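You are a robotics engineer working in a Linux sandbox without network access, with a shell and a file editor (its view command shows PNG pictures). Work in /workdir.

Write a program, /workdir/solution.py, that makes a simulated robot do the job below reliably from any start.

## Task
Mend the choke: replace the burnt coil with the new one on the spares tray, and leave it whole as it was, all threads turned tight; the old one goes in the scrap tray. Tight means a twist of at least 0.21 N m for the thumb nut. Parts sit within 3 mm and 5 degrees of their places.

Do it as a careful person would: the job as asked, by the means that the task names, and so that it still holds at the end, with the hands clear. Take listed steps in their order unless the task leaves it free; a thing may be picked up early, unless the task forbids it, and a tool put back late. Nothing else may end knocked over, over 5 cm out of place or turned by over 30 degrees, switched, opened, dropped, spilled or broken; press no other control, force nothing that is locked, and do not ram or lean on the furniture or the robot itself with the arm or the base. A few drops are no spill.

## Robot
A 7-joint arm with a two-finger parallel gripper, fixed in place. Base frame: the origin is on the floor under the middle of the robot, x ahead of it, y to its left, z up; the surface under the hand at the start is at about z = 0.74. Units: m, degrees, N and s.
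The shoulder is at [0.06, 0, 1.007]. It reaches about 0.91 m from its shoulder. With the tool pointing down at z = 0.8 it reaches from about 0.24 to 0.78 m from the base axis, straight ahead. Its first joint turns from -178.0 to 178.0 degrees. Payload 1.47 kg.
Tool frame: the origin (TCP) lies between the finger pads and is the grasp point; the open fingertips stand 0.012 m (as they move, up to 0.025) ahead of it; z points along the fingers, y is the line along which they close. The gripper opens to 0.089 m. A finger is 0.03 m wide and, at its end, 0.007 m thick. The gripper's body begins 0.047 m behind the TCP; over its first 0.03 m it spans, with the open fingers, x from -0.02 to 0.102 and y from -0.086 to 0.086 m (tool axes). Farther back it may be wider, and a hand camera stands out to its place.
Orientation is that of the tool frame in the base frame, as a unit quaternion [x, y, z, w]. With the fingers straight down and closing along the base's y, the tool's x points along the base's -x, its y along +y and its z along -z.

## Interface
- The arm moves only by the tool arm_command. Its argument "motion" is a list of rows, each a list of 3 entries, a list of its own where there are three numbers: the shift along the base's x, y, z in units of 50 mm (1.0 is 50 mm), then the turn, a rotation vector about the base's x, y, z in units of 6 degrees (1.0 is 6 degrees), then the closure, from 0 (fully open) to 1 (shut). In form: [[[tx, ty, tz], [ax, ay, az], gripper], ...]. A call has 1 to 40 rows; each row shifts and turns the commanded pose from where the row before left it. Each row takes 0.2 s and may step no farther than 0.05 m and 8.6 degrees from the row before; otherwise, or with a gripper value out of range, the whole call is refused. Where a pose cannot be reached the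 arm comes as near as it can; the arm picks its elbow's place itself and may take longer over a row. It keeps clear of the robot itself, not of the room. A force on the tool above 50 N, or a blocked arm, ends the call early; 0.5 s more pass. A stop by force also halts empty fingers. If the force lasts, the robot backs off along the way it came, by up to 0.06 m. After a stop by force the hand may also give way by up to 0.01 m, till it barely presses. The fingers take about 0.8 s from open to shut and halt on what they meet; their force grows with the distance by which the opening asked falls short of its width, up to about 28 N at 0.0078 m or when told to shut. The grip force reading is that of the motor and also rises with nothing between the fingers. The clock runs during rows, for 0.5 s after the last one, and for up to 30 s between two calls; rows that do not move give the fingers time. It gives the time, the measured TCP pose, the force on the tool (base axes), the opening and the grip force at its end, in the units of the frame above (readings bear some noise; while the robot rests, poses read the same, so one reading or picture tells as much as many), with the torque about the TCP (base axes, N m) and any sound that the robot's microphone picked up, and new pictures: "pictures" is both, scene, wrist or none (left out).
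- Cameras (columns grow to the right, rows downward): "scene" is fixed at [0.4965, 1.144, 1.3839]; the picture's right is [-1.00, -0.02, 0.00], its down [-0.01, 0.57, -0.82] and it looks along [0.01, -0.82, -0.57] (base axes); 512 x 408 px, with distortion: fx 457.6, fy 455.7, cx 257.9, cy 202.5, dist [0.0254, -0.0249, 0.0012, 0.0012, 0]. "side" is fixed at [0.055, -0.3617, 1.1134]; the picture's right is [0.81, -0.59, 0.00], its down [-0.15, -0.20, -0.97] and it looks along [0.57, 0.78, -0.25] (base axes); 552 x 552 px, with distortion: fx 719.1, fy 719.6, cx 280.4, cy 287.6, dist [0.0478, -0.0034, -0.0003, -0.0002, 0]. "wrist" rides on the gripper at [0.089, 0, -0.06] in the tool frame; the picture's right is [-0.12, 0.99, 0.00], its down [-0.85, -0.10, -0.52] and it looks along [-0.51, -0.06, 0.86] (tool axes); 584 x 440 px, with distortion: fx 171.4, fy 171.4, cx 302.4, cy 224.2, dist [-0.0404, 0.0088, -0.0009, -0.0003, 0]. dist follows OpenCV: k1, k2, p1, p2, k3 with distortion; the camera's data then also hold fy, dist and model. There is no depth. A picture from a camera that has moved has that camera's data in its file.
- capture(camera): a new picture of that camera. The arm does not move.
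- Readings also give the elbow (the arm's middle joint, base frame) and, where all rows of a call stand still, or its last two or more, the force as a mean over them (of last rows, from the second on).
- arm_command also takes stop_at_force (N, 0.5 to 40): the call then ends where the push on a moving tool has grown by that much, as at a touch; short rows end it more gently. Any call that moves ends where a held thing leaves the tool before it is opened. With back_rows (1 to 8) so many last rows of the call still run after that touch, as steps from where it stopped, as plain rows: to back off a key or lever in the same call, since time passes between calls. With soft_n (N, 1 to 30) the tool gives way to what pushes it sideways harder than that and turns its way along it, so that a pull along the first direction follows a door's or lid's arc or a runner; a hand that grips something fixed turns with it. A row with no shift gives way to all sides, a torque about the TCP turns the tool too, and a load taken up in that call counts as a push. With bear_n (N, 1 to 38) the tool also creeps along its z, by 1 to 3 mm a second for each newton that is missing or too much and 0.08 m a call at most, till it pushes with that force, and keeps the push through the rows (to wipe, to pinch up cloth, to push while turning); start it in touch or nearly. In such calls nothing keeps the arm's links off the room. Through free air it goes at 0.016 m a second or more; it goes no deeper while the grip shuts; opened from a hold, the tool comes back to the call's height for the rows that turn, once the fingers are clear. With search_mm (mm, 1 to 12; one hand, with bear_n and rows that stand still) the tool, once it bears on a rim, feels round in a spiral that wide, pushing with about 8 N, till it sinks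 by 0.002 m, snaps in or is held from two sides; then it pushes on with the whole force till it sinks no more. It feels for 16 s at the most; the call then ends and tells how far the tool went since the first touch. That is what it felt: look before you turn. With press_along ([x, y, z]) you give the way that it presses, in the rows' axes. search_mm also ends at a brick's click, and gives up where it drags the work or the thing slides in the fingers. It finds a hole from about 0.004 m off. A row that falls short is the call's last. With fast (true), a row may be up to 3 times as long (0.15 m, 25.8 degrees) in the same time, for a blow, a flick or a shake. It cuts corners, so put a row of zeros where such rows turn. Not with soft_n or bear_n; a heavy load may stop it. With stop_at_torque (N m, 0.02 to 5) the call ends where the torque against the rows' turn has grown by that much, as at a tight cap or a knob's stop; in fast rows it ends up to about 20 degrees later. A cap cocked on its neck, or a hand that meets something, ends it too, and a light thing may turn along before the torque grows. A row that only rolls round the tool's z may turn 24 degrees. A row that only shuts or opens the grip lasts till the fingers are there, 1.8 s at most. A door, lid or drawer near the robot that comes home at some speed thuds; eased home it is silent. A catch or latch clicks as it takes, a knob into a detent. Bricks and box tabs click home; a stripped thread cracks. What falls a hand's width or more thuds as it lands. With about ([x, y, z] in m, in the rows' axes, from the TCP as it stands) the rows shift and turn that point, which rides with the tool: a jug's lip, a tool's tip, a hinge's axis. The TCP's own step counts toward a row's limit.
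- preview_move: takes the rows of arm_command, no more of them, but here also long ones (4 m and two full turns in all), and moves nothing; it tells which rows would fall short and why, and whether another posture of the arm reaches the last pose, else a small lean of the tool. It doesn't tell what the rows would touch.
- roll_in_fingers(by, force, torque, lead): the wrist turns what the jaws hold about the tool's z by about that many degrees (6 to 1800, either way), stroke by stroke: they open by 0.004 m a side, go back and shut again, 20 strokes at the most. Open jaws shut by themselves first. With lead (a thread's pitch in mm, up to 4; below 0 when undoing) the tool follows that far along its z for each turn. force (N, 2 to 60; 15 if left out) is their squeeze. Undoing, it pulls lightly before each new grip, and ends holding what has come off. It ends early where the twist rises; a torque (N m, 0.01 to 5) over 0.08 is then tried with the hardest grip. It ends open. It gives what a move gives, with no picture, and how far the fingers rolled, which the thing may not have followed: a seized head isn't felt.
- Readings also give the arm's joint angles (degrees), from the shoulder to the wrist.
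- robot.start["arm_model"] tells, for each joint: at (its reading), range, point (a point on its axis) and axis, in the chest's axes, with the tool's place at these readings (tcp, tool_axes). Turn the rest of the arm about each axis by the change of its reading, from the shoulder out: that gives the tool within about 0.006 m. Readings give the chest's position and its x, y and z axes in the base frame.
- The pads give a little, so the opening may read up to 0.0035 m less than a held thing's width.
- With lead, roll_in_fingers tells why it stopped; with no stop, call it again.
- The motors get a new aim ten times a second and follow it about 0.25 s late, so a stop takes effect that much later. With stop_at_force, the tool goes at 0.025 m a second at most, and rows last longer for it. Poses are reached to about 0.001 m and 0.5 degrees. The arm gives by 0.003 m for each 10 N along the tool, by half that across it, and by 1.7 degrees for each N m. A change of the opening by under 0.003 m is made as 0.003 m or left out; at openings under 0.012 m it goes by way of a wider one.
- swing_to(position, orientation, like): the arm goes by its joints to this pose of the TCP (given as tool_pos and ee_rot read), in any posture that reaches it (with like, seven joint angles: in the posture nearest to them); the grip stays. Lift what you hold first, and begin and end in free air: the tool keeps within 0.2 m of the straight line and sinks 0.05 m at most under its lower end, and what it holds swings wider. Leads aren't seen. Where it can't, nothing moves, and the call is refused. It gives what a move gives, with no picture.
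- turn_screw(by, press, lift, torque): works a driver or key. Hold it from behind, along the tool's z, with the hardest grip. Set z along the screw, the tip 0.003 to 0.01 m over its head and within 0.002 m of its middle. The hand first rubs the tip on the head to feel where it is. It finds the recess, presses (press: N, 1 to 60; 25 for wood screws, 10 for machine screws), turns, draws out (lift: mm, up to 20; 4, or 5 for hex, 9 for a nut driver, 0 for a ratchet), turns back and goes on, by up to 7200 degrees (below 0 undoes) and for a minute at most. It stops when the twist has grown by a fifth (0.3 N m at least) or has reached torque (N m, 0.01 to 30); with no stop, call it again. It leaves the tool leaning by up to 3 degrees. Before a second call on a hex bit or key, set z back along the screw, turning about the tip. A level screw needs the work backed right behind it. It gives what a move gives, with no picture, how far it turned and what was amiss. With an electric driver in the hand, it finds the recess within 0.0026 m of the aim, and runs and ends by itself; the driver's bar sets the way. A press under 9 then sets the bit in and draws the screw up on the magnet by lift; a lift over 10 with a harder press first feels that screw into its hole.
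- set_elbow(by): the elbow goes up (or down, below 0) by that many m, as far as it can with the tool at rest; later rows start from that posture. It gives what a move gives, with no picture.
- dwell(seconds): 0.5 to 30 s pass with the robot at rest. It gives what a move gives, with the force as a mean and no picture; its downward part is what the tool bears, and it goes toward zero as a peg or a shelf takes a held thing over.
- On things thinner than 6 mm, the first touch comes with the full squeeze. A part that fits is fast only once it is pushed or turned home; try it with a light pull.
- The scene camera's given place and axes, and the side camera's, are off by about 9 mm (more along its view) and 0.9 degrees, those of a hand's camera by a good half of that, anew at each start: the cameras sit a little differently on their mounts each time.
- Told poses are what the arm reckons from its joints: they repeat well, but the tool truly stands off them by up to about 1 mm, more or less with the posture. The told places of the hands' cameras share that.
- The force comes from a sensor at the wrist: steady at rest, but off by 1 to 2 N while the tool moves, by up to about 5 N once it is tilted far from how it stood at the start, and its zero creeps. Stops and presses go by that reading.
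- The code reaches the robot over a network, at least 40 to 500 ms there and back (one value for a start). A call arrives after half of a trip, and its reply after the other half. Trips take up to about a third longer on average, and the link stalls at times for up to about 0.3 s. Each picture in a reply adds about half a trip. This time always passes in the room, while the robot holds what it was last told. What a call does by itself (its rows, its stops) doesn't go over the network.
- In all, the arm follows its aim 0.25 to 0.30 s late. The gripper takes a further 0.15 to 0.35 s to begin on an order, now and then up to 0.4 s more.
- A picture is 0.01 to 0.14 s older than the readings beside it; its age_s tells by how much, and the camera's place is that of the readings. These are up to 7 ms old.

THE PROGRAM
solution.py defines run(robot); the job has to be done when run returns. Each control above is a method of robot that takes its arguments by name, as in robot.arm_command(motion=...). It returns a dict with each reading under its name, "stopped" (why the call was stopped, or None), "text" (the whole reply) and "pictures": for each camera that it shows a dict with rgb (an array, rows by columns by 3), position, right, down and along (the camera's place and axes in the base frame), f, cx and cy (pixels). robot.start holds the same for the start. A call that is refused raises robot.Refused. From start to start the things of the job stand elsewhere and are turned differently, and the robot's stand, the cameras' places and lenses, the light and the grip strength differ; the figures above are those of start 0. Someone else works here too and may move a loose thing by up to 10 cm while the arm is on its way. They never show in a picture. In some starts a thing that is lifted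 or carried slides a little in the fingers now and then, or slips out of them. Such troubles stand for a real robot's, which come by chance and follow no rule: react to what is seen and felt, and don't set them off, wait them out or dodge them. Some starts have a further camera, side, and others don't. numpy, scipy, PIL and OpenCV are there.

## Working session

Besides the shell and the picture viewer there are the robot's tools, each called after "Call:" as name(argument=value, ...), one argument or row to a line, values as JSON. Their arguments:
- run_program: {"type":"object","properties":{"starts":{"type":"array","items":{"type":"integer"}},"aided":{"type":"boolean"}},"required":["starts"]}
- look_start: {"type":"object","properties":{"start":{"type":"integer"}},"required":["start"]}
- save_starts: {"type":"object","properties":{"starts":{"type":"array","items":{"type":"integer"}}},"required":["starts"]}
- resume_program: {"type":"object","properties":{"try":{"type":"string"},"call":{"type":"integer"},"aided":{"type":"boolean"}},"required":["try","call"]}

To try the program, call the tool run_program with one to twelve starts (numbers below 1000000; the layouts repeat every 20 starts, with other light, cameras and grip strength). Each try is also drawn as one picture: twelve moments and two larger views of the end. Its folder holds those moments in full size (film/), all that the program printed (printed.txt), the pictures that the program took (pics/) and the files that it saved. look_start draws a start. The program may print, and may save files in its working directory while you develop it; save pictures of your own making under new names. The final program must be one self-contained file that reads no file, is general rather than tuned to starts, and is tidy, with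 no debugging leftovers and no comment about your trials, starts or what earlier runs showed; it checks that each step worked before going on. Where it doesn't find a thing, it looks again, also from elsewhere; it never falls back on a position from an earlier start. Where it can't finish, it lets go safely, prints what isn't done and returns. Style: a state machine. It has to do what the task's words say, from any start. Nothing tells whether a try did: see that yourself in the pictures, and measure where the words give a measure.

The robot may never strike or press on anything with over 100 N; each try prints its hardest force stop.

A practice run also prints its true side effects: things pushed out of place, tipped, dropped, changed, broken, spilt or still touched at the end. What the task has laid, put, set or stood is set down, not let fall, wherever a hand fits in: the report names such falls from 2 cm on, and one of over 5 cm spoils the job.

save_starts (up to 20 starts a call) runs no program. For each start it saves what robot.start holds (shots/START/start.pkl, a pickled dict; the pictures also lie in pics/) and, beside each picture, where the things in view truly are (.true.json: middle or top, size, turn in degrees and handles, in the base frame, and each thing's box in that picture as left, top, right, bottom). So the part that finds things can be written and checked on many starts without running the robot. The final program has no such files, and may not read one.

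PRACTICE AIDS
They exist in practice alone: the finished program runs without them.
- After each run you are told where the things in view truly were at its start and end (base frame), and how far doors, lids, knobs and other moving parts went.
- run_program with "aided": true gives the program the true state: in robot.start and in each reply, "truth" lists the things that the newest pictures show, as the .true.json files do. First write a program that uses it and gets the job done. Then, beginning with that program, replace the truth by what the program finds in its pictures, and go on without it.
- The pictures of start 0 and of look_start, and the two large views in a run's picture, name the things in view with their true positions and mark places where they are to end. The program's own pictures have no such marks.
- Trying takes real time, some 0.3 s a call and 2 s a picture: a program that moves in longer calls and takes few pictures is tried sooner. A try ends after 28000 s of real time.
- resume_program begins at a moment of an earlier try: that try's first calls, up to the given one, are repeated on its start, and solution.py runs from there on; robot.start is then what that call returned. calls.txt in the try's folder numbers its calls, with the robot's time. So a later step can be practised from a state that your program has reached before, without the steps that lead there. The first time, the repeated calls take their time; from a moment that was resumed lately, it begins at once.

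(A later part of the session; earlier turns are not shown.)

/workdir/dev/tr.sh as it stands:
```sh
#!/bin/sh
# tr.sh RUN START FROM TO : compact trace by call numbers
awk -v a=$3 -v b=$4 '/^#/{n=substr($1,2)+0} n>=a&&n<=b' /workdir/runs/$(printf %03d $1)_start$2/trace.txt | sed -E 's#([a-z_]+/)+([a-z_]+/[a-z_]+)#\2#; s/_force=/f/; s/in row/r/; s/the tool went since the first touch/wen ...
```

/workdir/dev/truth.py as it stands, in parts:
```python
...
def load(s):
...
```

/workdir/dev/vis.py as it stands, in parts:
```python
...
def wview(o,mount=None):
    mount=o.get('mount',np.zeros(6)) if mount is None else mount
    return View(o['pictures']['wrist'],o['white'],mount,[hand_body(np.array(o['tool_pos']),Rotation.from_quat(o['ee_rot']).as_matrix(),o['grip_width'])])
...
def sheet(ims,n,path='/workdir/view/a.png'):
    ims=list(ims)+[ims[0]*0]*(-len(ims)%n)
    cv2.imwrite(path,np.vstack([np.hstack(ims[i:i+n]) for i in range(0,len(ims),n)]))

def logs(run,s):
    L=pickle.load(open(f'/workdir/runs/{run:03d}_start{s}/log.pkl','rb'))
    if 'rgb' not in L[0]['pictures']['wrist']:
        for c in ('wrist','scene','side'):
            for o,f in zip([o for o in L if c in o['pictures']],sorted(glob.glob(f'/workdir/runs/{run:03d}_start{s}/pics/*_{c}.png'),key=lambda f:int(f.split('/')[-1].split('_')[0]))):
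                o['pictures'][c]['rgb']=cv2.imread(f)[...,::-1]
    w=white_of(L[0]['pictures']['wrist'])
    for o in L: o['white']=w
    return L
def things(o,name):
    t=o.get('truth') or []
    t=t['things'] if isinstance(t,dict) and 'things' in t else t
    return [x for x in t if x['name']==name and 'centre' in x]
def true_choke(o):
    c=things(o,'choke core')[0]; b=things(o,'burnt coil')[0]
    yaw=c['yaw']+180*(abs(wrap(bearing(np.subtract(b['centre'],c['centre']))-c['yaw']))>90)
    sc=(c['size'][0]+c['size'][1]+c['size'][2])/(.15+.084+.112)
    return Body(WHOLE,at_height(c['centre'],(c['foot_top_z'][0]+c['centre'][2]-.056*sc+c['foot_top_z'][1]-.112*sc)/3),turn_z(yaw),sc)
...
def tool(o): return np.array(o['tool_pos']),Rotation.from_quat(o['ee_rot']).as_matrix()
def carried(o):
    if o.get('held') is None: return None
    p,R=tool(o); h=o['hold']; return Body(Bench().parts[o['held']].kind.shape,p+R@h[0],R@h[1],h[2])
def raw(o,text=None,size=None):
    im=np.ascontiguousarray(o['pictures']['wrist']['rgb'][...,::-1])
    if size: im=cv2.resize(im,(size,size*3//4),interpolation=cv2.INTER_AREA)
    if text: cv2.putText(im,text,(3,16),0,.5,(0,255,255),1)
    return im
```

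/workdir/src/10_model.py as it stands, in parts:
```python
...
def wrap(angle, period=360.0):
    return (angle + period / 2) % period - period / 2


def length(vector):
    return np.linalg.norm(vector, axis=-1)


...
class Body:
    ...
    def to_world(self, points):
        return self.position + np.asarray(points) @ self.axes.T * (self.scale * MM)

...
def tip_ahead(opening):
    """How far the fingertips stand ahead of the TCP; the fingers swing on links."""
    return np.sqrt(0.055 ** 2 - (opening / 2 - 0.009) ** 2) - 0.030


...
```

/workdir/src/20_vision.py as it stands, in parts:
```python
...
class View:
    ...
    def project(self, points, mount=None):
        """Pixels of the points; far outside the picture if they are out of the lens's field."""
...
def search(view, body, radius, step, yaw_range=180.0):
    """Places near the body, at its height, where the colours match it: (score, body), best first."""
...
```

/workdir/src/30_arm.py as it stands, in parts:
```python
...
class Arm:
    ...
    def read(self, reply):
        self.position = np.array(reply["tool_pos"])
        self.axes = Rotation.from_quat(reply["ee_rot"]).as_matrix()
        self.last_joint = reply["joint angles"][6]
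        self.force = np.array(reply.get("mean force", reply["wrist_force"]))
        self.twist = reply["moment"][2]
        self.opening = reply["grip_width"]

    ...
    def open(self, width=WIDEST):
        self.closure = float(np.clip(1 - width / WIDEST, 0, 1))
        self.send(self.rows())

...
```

```bash
cd /workdir && echo "-- 12 yoke"; dev/tr.sh 14 12 320 350 150; echo "-- tighten 3"; grep -n "tighten" runs/014_start3/trace.txt | head -1 | cut -c1-20;  dev/tr.sh 14 3 310 328 150
```

```text
-- 12 yoke
#320 PICTURE 28 grasp/look
    locate YOKE r.008 [.4796 .4945 .7457] yaw 49.5 sc .969 moved [.2 .6 . ] col 1.00 edge .91 .0s
#321 t785.5 approach/move 12 f6 p[.4792,.4947,.7735] h49.5 t.2,-.1 j7 F[-.5,.1,-.2] M-.01 w.0476 g0 
#322 t787.1 tare/rest 3  p[.4792,.4946,.7738] h49.5 t.2,-.1 j7 F[-.5,.1,-.2] M-.01 w.0476 g0 
#323 t788.9 shut/open 1  p[.4792,.4945,.7738] h49.5 t.2,-.1 j7 F[-.4,-.1,-.0] M-.04 w.0252 g28 
#324 t793.3 go_over/travel 17  p[.3204,.5323,.9135] h-8.9 t.3,-.3 j76 F[-.2,.2,-3.2] M-.02 w.0252 g28 
#325 PICTURE 29 sight_held/look
    inhand [ .2  .  28.1] -> [-2.8  .1 29. ] [-.1 -1.  -.1] edge .90
    locate CHOKE r.004 [.3198 .5321 .7457] yaw -8.4 sc .977 moved [.8 .1 . ] col .72 edge .79 .0s
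#326 t796.1 approach/move 5 f6 p[.3212,.5317,.8894] h-8.9 t-.2,.0 j75 F[-.2,.3,-2.8] M-.02 w.0252 g28 
#327 t797.3 approach/move 1 f6 p[.3218,.5318,.8891] h-8.4 t-.3,.0 j75 F[-.3,.2,-3.0] M-.02 w.0252 g28 
#328 t798.9 tare/rest 3  p[.3217,.5317,.8891] h-8.4 t-.2,.0 j75 F[-.5,.2,-3.0] M-.02 w.0252 g28 
#329 t801.0 thread_on/ease 20 f4.0 p[.3219,.5319,.8836] h-8.4 t.1,-.0 j75 F[-.5,.2,-2.4] M-.01 w.0252 g27 r 6: FORCE
#330 t802.7 ease/rest 3  p[.3219,.5319,.8837] h-8.4 t.0,.0 j75 F[-.4,.2,-3.1] M-.02 w.0252 g28 
#331 t803.9 thread_on/ease 1  p[.3219,.5319,.8837] h-8.4 t.0,.0 j75 F[-.4,.2,-3.1] M-.01 w.0252 g28 
#332 t805.5 thread_on/ease 17 f4.0 p[.3219,.5321,.8836] h-8.4 t.1,.1 j75 F[-.9,.2,-2.0] M-.02 w.0252 g28 r 3: FORCE
#333 t807.1 ease/rest 3  p[.3213,.531,.8834] h-8.4 t.0,.1 j75 F[-.6,.2,-2.6] M-.02 w.0252 g28 
#334 t812.6 fit_part/thread_on 10 bear_n=4,rch_mm=3 p[.3205,.5324,.8696] h-8.9 t.0,.5 j76 F[-1.3,-.2,-.4] M-.01 w.0252 g28 r 10: it sank and bears aga
#335 t814.1 thread_on/ease 10 f4.0 p[.3208,.5328,.8692] h-8.9 t.0,.5 j76 F[-.4,.5,-3.0] M-.01 w.0252 g27 r 3: FORCE
#336 t815.8 ease/rest 3  p[.3206,.5329,.8696] h-8.9 t.0,.5 j76 F[-.5,.1,-3.1] M.0 w.0252 g28 
#337 t817.4 free_hand/rest 3  p[.3206,.5329,.8696] h-8.9 t.0,.5 j76 F[-.4,.1,-3.0] M.0 w.0252 g28 
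#338 t82.0 draw_off/ease 8 f12.0 p[.3205,.5325,.8908] h-8.9 t.0,.5 j76 F[-.3,.5,-3.3] M-.01 w.0252 g28 
#339 t823.8 go_over/travel 14  p[.4784,.4925,.9129] h49.5 t-.2,-.2 j5 F[-.6,.4,-3.1] M-.01 w.0252 g28 
#340 t829.8 set_down/move 27 f5 p[.4792,.4922,.8001] h49.3 t.1,.2 j7 F[-.6,.1,-2.4] M-.02 w.0252 g28 r 25: FORCE
#341 t831.3 tare/rest 3  p[.4792,.4923,.8002] h49.3 t.2,.2 j7 F[-.6,.0,-2.8] M.0 w.0252 g28 
#342 t832.9 set_down/ease 20 f3.0 p[.4791,.4922,.8001] h49.3 t.0,.3 j7 F[-.9,.1,-1.8] M-.02 w.0252 g28 r 3: FORCE
#343 t834.5 ease/rest 3  p[.4792,.4923,.8002] h49.3 t.1,.2 j7 F[-.7,.0,-2.5] M-.01 w.0252 g28 
Traceback (most recent call last):
  File "solution.py", line 1197, in run
    state = getattr(self, state.name.lower())()
  File "solution.py", line 1329, in fit_yoke
    self.fit_part(self.bench.yoke)
    ~~~~~~~~~~~~~^^^^^^^^^^^^^^^^^
  File "solution.py", line 1321, in fit_part
    hand.thread_on()
    ~~~~~~~~~~~~~~^^
  File "solution.py", line 1117, in thread_on
    raise Trouble(f"the {part.name} did not go on to its seat")
<run_path>.Trouble: the yoke did not go on to its seat

During handling of the above exception, another exception occurred:

Traceback (most recent call last):
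  File "solution.py", line 1403, in run
    robot.job = Job(robot); robot.job.run()
                            ~~~~~~~~~~~~~^^
  File "solution.py", line 1201, in run
    self.free_hand()
    ~~~~~~~~~~~~~~^^
  File "solution.py", line 1215, in free_hand
    hand.park()
    ~~~~~~~~~^^
  File "solution.py", line 1097, in park
    self.set_down(self.bench.parking_for(part, 5 * round(self.arm.pose.tilt / 5)))
    ~~~~~~~~~~~~~^^^^^^^^^^^^^^^^^^^^^^^^^^^^^^^^^^^^^^^^^^^^^^^^^^^^^^^^^^^^^^^^^
  File "solution.py", line 1092, in set_down
    raise Trouble(f"the {part.name} did not come to stand on the bench")
<run_path>.Trouble: the yoke did not come to stand on the bench

-- tighten 3
347:#317 t659.2 fit_
#310 t642.5 shut/open 1  p[.67,-.0004,.8676] h15.1 t.0,.1 j-129 F[-.3,.1,-.3] M-.01 w.0269 g29 
#311 t649.2 screw_down/spin 30 torque=.15 p[.67,-.0,.8666] h-15.5 t-.2,-.2 j150 F[-.3,3.1,-.6] M.02 w.0269 g28 
#312 t65.9 regrip/open 1  p[.6698,-.0005,.8685] h-15.3 t.1,-.1 j150 F[-.4,1.4,-1.8] M.0 w.0381 g0 
#313 t654.4 regrip/spin 14  p[.6698,-.0004,.8678] h15.3 t-.1,.0 j-129 F[-.3,-.1,-.3] M-.01 w.0381 g0 
#314 t655.3 regrip/move 1  p[.6688,-.0012,.8677] h149.7 t.3,-.3 j-129 F[-.4,.2,-.5] M.0 w.0381 g0 
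#315 t656.6 shut/open 1  p[.6695,-.0,.8679] h149.7 t.3,-.2 j-129 F[.8,1.5,-.4] M.0 w.026 g28 
#316 t657.9 screw_down/spin 30 torque=.15 p[.6699,-.0002,.8679] h131.0 t.5,-.1 j-112 F[-.1,.6,-.3] M-.13 w.0255 g27 r 4: the torque grew by the amount
#317 t659.2 screw_down/tighten 3  p[.6699,-.0002,.8679] h127.8 t.5,-.1 j-109 F[-.2,.5,-.3] M.23 w.0255 g28 
#318 t66.4 screw_down/tighten 3  p[.6699,-.0002,.8679] h124.1 t.4,-.1 j-105 F[-.2,.1,-.4] M.26 w.026 g28 
#319 t661.7 screw_down/tighten 3  p[.6699,-.0001,.8679] h12.0 t.5,-.0 j-102 F[-.3,-.2,.0] M.32 w.026 g28 
#320 t663.0 screw_down/tighten 3  p[.6699,-.0002,.8679] h116.1 t.5,-.0 j-98 F[-.4,-.1,-.2] M.37 w.0263 g28 
#321 t664.5 release/open 1  p[.6699,-.0003,.8679] h115.5 t.5,-.1 j-98 F[-.4,.1,-.5] M.0 w.0496 g0 
#322 t665.6 release/move 2  p[.6691,.0004,.9031] h115.5 t.5,-.1 j-99 F[-.6,.3,-.4] M.0 w.0496 g0 
#323 t671.1 go_over/travel 24  p[.6119,-.0135,.9065] h-21.2 t.1,-.2 j26 F[-.3,.0,-.3] M-.01 w.0496 g0 
#324 PICTURE 31 look_over/look
    locate CHOKE r.02 [ .6576 -.0319  .7417] yaw -111.0 sc .971 moved [ .   .1 -. ] col .84 edge .95 .1s
#325 t673.3 go_over/travel 6  p[.4826,-.0136,.906] h-46.9 t-.4,.0 j43 F[-.5,.1,-.7] M.0 w.0493 g0 
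#326 PICTURE 32 look_over/look
    locate NUT r.02 [ .5173 -.0505  .7417] yaw -46.7 sc .964 moved [ .3 -.5  . ] col 1.00 edge 1.00 .0s
#327 t674.4 grasp/open 1  p[.4831,-.014,.9066] h-46.8 t-.4,.0 j43 F[-.3,-.1,-.4] M.0 w.0496 g0 
#328 t675.5 go_over/travel 2  p[.4999,-.0324,.9064] h-46.8 t.3,.0 j42 F[-.2,.1,-.4] M-.01 w.0496 g0 
```

```bash
cd /workdir && ls runs/014_start12/film; python3 - <<'E'
import sys; sys.path.insert(0,'dev')
from vis import *
ims=[]
for s,idx in ((12,[29]),(6,[30]),(10,[22]),(11,[-3,-1])):
    L=logs(14,s)
    for i in idx:
        o=L[i]; c=carried(o); v=wview(o)
        print(s,i,o['tag'],o['n'],[ (t['name'],t['centre'],t['yaw'],t['tilt']) for t in o['truth'] if 'centre' in t and t['centre'][2]>.85], None if c is None else c.position)
        ims.append(raw(o,f'{s}/{i}',480))
sheet(ims,3)
E
```

```text
00_0s.png
01_30s.png
02_66s.png
03_100s.png
04_146s.png
05_184s.png
06_267s.png
07_333s.png
08_468s.png
09_586s.png
10_770s.png
11_835s.png
12 29 fit_yoke/fit_part/thread_on/sight_held/look 325 [('yoke bar', [0.319, 0.533, 0.894], -9.0, 0), ('leaflet', [0.563, 0.667, 0.878], -39.0, 0)] [0.3208 0.5324 0.8854]
6 30 fit_nuts/fit_part/thread_on/sight_held/look 293 [('thumb nut', [0.753, 0.023, 0.888], -168.0, 1), ('leaflet', [0.812, -0.303, 0.881], -124.0, 0)] [0.7538 0.0219 0.8802]
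10 22 fit_new_coil/fit_part/thread_on/sight_held/look 212 [('coil', [0.533, 0.328, 0.904], -63.0, 0), ('leaflet', [0.773, 0.319, 0.863], -86.0, 0)] [0.5333 0.3282 0.8782]
11 -3 fit_yoke/fit_part/grasp/sight/track/look_over/look 281 [('leaflet', [0.803, 0.263, 0.867], -84.0, 0)] None
11 -1 fit_yoke/fit_part/thread_on/sight_held/look 290 [('yoke bar', [0.573, 0.326, 0.886], -91.0, 0), ('leaflet', [0.803, 0.263, 0.867], -84.0, 0)] [0.5733 0.3252 0.8775]
```

View /workdir/view/a.png

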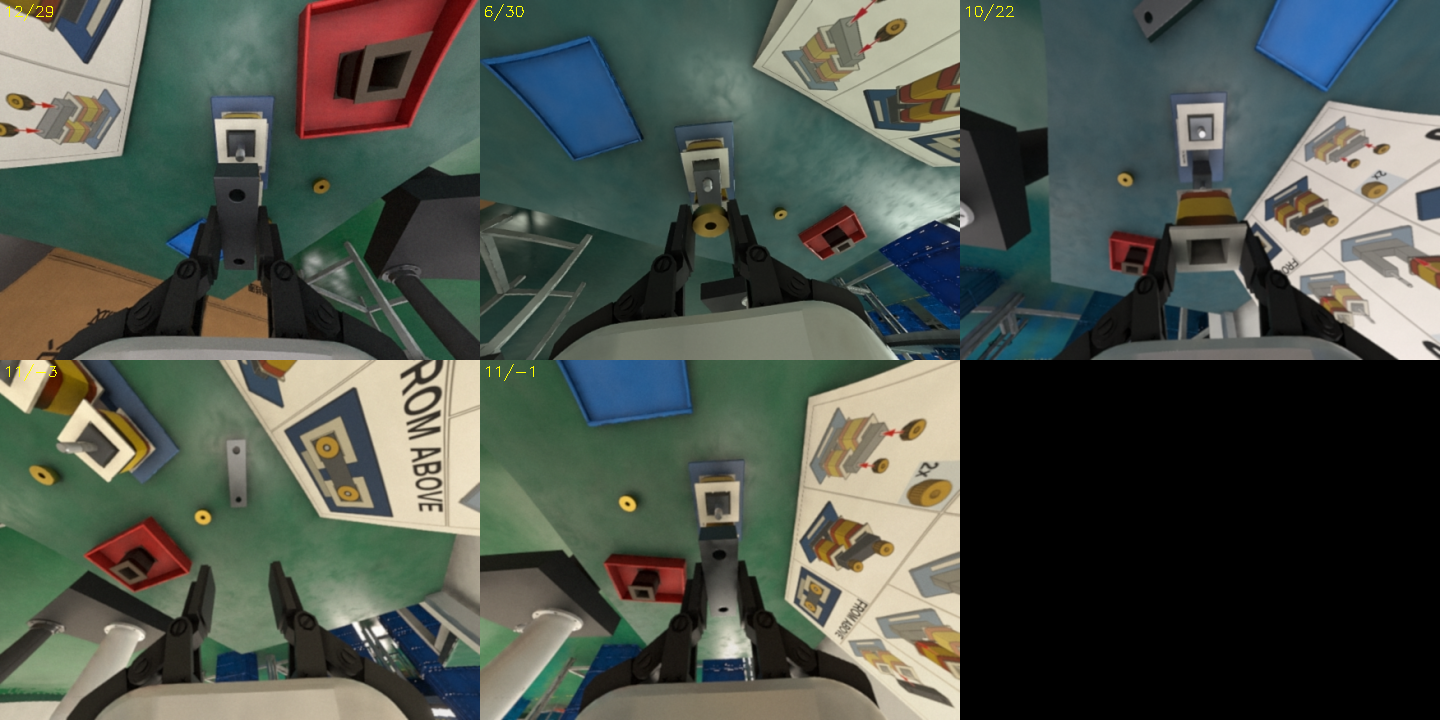

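```bash
cd /workdir && cat > dev/slide.py <<'E'
import sys; sys.path.insert(0,'dev')
from vis import *
import os
N={0:'thumb nut',1:'thumb nut',2:'yoke bar',3:'burnt coil',4:'coil'}
for run in map(int,sys.argv[1:]):
  for d in sorted(glob.glob(f'runs/{run:03d}_start*')):
    s=int(d.split('start')[1]); L=pickle.load(open(d+'/log.pkl','rb')); out=[]
    for i,o in enumerate(L):
        c=carried(o)
        if c is None: continue
        p,R=tool(o); T=[t for t in things(o,N[o['held']]) if length(np.array(t['centre'])-c.position)<.05]
        if not T: continue
        t=T[0]; mid=c.to_world((0,0,c.shape.solids[:,[2,5]].sum(1).max()/2))
        e=(np.array(t['centre'])-mid)@R*1000
        out.append('%s%d(%.0f,%.0f,%.0f;%d)'%(N[o['held']][0],i,*e,min(t['tilt'],180-t['tilt'])))
    print(run,s,' '.join(out).replace('-0','0'))
E
python3 dev/slide.py 13 14
```

```text
13 0 b15(2,-1,-1;2)
13 1 b15(1,-1,1;1) c21(3,1,-1;0) c22(2,0,0;0) c23(2,1,1;0) c26(2,0,0;0) c27(2,-1,-1;0) c28(1,1,1;0) c31(2,1,1;0) c32(1,0,1;0) c33(1,0,0;0)
13 15 b15(8,0,1;1) c21(6,0,1;0) c22(6,0,2;0) c23(6,0,1;1) c24(7,0,1;0) y27(7,0,0;1) y28(6,0,1;0) y31(6,0,0;0) t34(5,0,1;1) t37(5,0,1;1) t40(5,0,2;0)
13 7 b15(7,0,2;1) c21(5,0,2;0) c22(5,0,2;0) y25(5,0,2;0) y26(5,-1,2;0) y29(6,0,2;0) y30(5,0,2;0)
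14 1 b15(1,0,1;2) c22(1,0,1;1) y26(1,1,1;0) t30(0,0,0;0) t34(0,0,0;1)
14 10 b15(1,0,-1;2) c22(0,0,-1;0) c26(1,1,-2;0) y30(0,0,1;0) t34(1,0,-1;0) t45(2,0,-1;1)
14 11 b15(1,0,0;1) c20(-2,0,1;0) y27(-1,1,-1;1) y31(1,0,0;0)
14 12 b16(1,0,0;2) c21(0,0,4;0) c25(0,0,1;0) y29(-2,0,0;0)
14 13 
14 2 b15(0,0,1;1)
14 3 b15(0,-1,0;2) c22(0,0,0;0) y26(0,0,0;1) t30(0,0,0;0) t34(0,0,0;0)
14 4 b22(0,0,1;2) c33(0,-1,0;0) y37(-1,0,1;0) t41(0,1,1;1) t45(-1,1,1;0)
14 5 b16(0,0,1;1) c27(-1,0,0;0) y34(-1,-1,1;0) t38(0,0,0;1) t42(0,0,0;1)
14 6 b15(0,0,0;1) c22(0,0,0;0) y26(0,0,0;0) t30(-1,-1,0;1) t34(0,-1,0;1) t38(0,-1,-1;0)
14 8 b15(0,0,1;1) c22(0,-1,1;1) y26(-1,0,0;0) t30(-1,0,1;0) t34(-1,0,1;0)
14 9 b15(0,0,0;1) c20(-1,0,1;0) y24(-1,0,0;1) t28(-1,1,0;1) t32(0,0,0;0)
```

```bash
cd /workdir && cat > dev/nuts.py <<'E'
import sys,re; sys.path.insert(0,'dev')
from vis import *
def P(l): return np.array(eval(re.search(r' p(\[\S+\])',l)[1]))
def H(l): return float(re.search(r' h(\S+)',l)[1])
def J(l): return float(re.search(r' j(\S+)',l)[1])
def M(l): return float(re.search(r' M(\S+)',l)[1])
def W(l): return float(re.search(r' w(0\S+)',l)[1])*1000
for d in sorted(glob.glob(f'runs/{int(sys.argv[1]):03d}_start*')):
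    L0=pickle.load(open(d+'/log.pkl','rb')); tc=true_choke(L0[0]); core=L0[-1]['core']
    L=[l for l in open(d+'/trace.txt').read().split('\n') if ' p[' in l]
    print(d[9:],'sc %.3f/%.3f dz %.1f'%(tc.scale,core[2],(core[0][2]+.1*core[2]-tc.position[2]-.1*tc.scale)*1000),'nut foot0',[round((t['foot_top_z'][0]-tc.position[2])*1000-100*tc.scale,1) for t in things(L0[0],'thumb nut')])
    for i,l in enumerate(L):
        if 'thread_on/tare' in l and 'nut' in l:
            j=i
            while 'thread_on' in L[j+1]: j+=1
            k=j; turned=0; tw=[]
            while 'screw_down' in L[k+1]:
                k+=1
                if 'screw_down/spin' in L[k] or 'tighten' in L[k]: turned+=J(L[k])-J(L[k-1])
                if 'tighten' in L[k]: tw.append(int(M(L[k])*100))
            gh=.004*core[2]+tip_ahead(.028*core[2])
            print('   ',l.split()[0],'foot over seat %.1f'%((P(L[j])[2]-gh-tc.position[2])*1000-100*tc.scale),'w %.1f %.1f'%(W(l),W(L[j])),'J turned %.0f'%turned,tw,'FAIL'*('free_hand' in L[k+1]))
E
python3 dev/nuts.py 14
```

```text
start1 sc 1.069/1.071 dz 0.6 nut foot0 [np.float64(-0.1), np.float64(-0.1)]
    #280 foot over seat 8.2 w 29.6 29.2 J turned 1875 [43, 40] 
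    #343 foot over seat 8.5 w 29.6 29.6 J turned 1955 [15, 11, 8, -6, 16, 30, 37, 46] 
start10 sc 1.014/1.019 dz -0.5 nut foot0 [np.float64(0.4), np.float64(0.4)]
    #303 foot over seat 5.9 w 28.4 28.4 J turned 1760 [24, 19, 20, 12, 8, 6, -7, 25, 33, 42] 
    #435 foot over seat 5.1 w 28.4 28.4 J turned 1742 [21, 31, 30] 
start11 sc 0.928/0.928 dz -0.1 nut foot0 [np.float64(0.2), np.float64(0.2)]
start12 sc 0.980/0.977 dz 0.3 nut foot0 [np.float64(-0.1), np.float64(-0.1)]
start13 sc 0.960/0.961 dz -12.8 nut foot0 [np.float64(-0.6), np.float64(-0.6)]
start2 sc 0.962/0.963 dz 0.1 nut foot0 [np.float64(-0.3), np.float64(-0.3)]
start3 sc 0.968/0.971 dz 0.2 nut foot0 [np.float64(0.4), np.float64(0.4)]
    #276 foot over seat 6.0 w 26.0 26.0 J turned 1705 [23, 26, 32, 37] 
    #341 foot over seat 5.9 w 25.5 25.5 J turned 1741 [16, 27, 37, 30, 27, 25, 19, 7, 6, -8, 0, 30, 39] 
start4 sc 1.014/1.014 dz 0.6 nut foot0 [np.float64(0.4), np.float64(0.4)]
    #330 foot over seat 9.9 w 27.9 27.9 J turned 2552 [19, 25, 20, 24, 22, 18, 11, 8] 
    #408 foot over seat 7.3 w 27.9 27.3 J turned 2615 [30, 38, 14, 21, 16, 18, 1, 4, 0, 0, 34] 
start5 sc 1.012/1.011 dz 0.6 nut foot0 [np.float64(0.2), np.float64(0.2)]
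    #341 foot over seat 9.9 w 26.8 26.8 J turned 2484 [6, 17, -4, -9, -3, 16, 31, 40] 
    #418 foot over seat 10.3 w 28.0 26.8 J turned 0 [] FAIL
start6 sc 1.012/1.011 dz -0.1 nut foot0 [np.float64(-0.2), np.float64(-0.2)]
    #295 foot over seat 9.6 w 28.0 26.9 J turned 0 [] FAIL
    #335 foot over seat 9.6 w 26.9 26.9 J turned 0 [] FAIL
    #374 foot over seat 8.8 w 26.9 26.9 J turned 0 [] FAIL
start8 sc 1.075/1.079 dz 0.8 nut foot0 [np.float64(0.7), np.float64(0.7)]
    #284 foot over seat 8.5 w 29.6 28.8 J turned 2104 [13, 28, 37, 36] 
    #355 foot over seat 8.3 w 30.1 29.6 J turned 2125 [14, 46, 33] 
start9 sc 1.046/1.041 dz 0.3 nut foot0 [np.float64(0.3), np.float64(0.3)]
    #258 foot over seat 9.6 w 28.0 28.0 J turned 2294 [24, 32] 
    #325 foot over seat 8.8 w 29.2 28.8 J turned 2376 [-9, 7, 21, 32, 33] 
```

```bash
cd /workdir && cat > dev/moved.py <<'E'
# things that moved while not held
import sys; sys.path.insert(0,'dev')
from vis import *
for run in map(int,sys.argv[1:]):
  for d in sorted(glob.glob(f'runs/{run:03d}_start*')):
    L=pickle.load(open(d+'/log.pkl','rb')); last={}; out=[]
    for i,o in enumerate(L):
        for t in o.get('truth') or []:
            if 'centre' not in t: continue
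            n=t['name']
            if n=='coil' and t['centre'][2]>things(L[0],'choke core')[0]['foot_top_z'][0]+.04: continue
            if n in('thumb nut','yoke bar','burnt coil'): continue
            c=np.array(t['centre'])
            if n in last and length(c-last[n][1])>.0025: out.append('%s %d-%d(%s) %.0fmm %.0fdeg'%(n,last[n][0],i,o['tag'].split('/')[0][:9],length(c-last[n][1])*1000,wrap(t['yaw']-last[n][2],90)))
            last[n]=(i,c,t['yaw'])
    print(d[5:],'; '.join(out))
E
python3 dev/moved.py 12 13 14; grep -h "rch_mm" runs/014*/trace.txt | sed 's/.* g[0-9]* //' | cut -c1-150; grep -n "search_mm" -A1 runs/014_start6/calls.txt | head -5 | cut -c1-300
```

```text
012_start1 
012_start12 
012_start14 
012_start15 
012_start17 
012_start18 
012_start19 
012_start3 
012_start5 
012_start6 
012_start7 
012_start9 
013_start0 coil 18-19(fit_new_c) 232mm 44deg
013_start1 coil 18-19(fit_new_c) 293mm 17deg
013_start15 choke core 11-12(remove_nu) 6mm -4deg; choke core 12-13(remove_yo) 10mm 2deg; coil 18-19(fit_new_c) 306mm -22deg
013_start7 choke core 11-12(remove_nu) 5mm 3deg; choke core 12-13(remove_yo) 5mm -3deg; coil 18-19(fit_new_c) 173mm 23deg; spares tray 18-19(fit_new_c) 4mm 0deg
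014_start1 coil 19-20(fit_new_c) 299mm 16deg
014_start10 coil 19-20(fit_new_c) 300mm 30deg; coil 21-23(fit_new_c) 28mm 3deg
014_start11 
014_start12 coil 20-22(fit_new_c) 122mm -43deg
014_start13 
014_start2 coil 19-20(fit_new_c) 341mm -7deg
014_start3 coil 19-20(fit_new_c) 393mm 25deg
014_start4 coil 26-27(fit_new_c) 402mm 4deg; coil 27-28(fit_new_c) 90mm -2deg
014_start5 coil 20-21(fit_new_c) 463mm -37deg; coil 21-22(fit_new_c) 58mm 2deg
014_start6 coil 19-20(fit_new_c) 364mm 41deg
014_start8 coil 19-20(fit_new_c) 257mm -18deg
014_start9 
 the tool went since the first touch=[-0.0008, -0.0001, -0.0003]
 the tool went since the first touch=[-0.0024, -0.0023, -0.0003]
in row 10: it sank and bears again,or is held from two sides the tool went since the first touch=[0.0009, -0.002, -0.0305]
in row 10: it sank and bears again,or is held from two sides the tool went since the first touch=[-0.0005, -0.0044, -0.0477]
 the tool went since the first touch=[0.0006, -0.0019, -0.0002]
in row 10: it sank and bears again,or is held from two sides the tool went since the first touch=[-0.0015, 0.0001, -0.0137]
in row 10: it sank and bears again,or is held from two sides the tool went since the first touch=[-0.0011, -0.0011, -0.0302]
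 the tool went since the first touch=[0.001, -0.0008, -0.0004]
in row 10: it sank and bears again,or is held from two sides the tool went since the first touch=[-0.0001, 0.0, 0.0]
in row 10: it sank and bears again,or is held from two sides the tool went since the first touch=[-0.0001, 0.0, 0.0]
in row 10: it sank and bears again,or is held from two sides the tool went since the first touch=[0.0, 0.0003, -0.0001]
```

```bash
cd /workdir && cat >> dev/vis.py <<'E'
def crop(o,c,half=.05,size=300,text=None,gamma=.8):
    v=wview(o); P=v.project(np.array(c)+np.array(list(product((-1,1),repeat=3)))*half*.6)
    if P.min()<-900: return np.zeros((size,size,3),np.uint8)
    c=(P.min(0)+P.max(0))/2; h=(P.max(0)-P.min(0)).max()/2; k=size/2/h
    M=np.array([[k,0,size/2-k*c[0]],[0,k,size/2-k*c[1]]])
    im=cv2.warpAffine(np.clip(v.rgb[...,::-1]**gamma*230,0,255).astype(np.uint8),M,(size,size),flags=cv2.INTER_CUBIC)
    if text: cv2.putText(im,text,(3,16),0,.5,(0,255,255),1)
    return im
from itertools import product
E
python3 - <<'E'
import sys; sys.path.insert(0,'dev')
from vis import *
ims=[]
for r,s,name in ((14,2,'coil'),(13,0,'coil'),(13,7,'yoke bar'),(14,5,'thumb nut'),(14,10,'thumb nut'),(14,5,'yoke bar'),(14,11,'yoke bar')):
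    L=logs(r,s); k=0
    for i,o in enumerate(L):
        for t in things(o,name):
            if 10<t['tilt']:
                if k<3: ims.append(crop(o,t['centre'],.03 if 'nut' in name else .06,text=f'{r}/{s}/{i}')); print(r,s,i,t['centre'],t['yaw'],t['tilt'],t['foot_top_z'])
                k+=1
L=logs(14,3)
for i,o in enumerate(L):
    if 'scrap' in o['tag'] and things(o,'burnt coil'): ims.append(crop(o,things(o,'burnt coil')[0]['centre'],.06,text=f'{i}'))
sheet(ims,5)
print([j['range'] for j in L[0]['arm_model']['joints']] if 'joints' in L[0]['arm_model'] else str(L[0]['arm_model'])[:900])
E
```

```text
14 2 20 [0.588, 0.295, 0.771] 69.0 90 [0.747, 0.795]
14 2 21 [0.588, 0.295, 0.771] 69.0 90 [0.747, 0.795]
14 2 22 [0.588, 0.295, 0.771] 69.0 90 [0.747, 0.795]
13 0 19 [0.411, 0.435, 0.767] 22.0 90 [0.74, 0.793]
13 0 20 [0.411, 0.435, 0.767] 22.0 90 [0.74, 0.793]
13 0 21 [0.411, 0.435, 0.767] 22.0 90 [0.74, 0.793]
14 5 47 [0.61, 0.336, 0.748] 176.0 90 [0.729, 0.767]
14 5 48 [0.61, 0.336, 0.748] 176.0 90 [0.729, 0.767]
14 5 49 [0.61, 0.336, 0.748] 176.0 90 [0.729, 0.767]
{'at': [-100.82, -44.07, 57.04, 120.6, 35.73, 87.65, 125.44], 'range': [[-175.0, 175.0], [-116.0, 118.0], [-175.0, 175.0], [-3.0, 181.0], [-175.0, 175.0], [-95.0, 178.0], [-175.0, 175.0]], 'point': [[0.06, 0.0, 0.0], [0.06, 0.0, 0.0], [0.0983, 0.2002, 0.2105], [0.1377, 0.1717, 0.2304], [0.3745, -0.0828, 0.2795], [0.3745, -0.0828, 0.2795], [0.4187, -0.1448, 0.1826]], 'axis': [[0.0, 0.0, 1.0], [0.9822, -0.1877, 0.0], [0.1306, 0.6832, 0.7185], [0.6476, 0.49, -0.5836], [0.5797, -0.8139, -0.0401], [0.8145, 0.5802, -0.0001], [0.0004, -0.0008, -1.0]], 'slides': [False, False, False, False, False, False, False], 'tcp': [0.4187, -0.1449, 0.0328], 'tool_axes': [[-1.0, -0.0003, -0.0004], [-0.0003, 1.0, -0.0008],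 [0.0004, -0.0008, -1.0]]}
```

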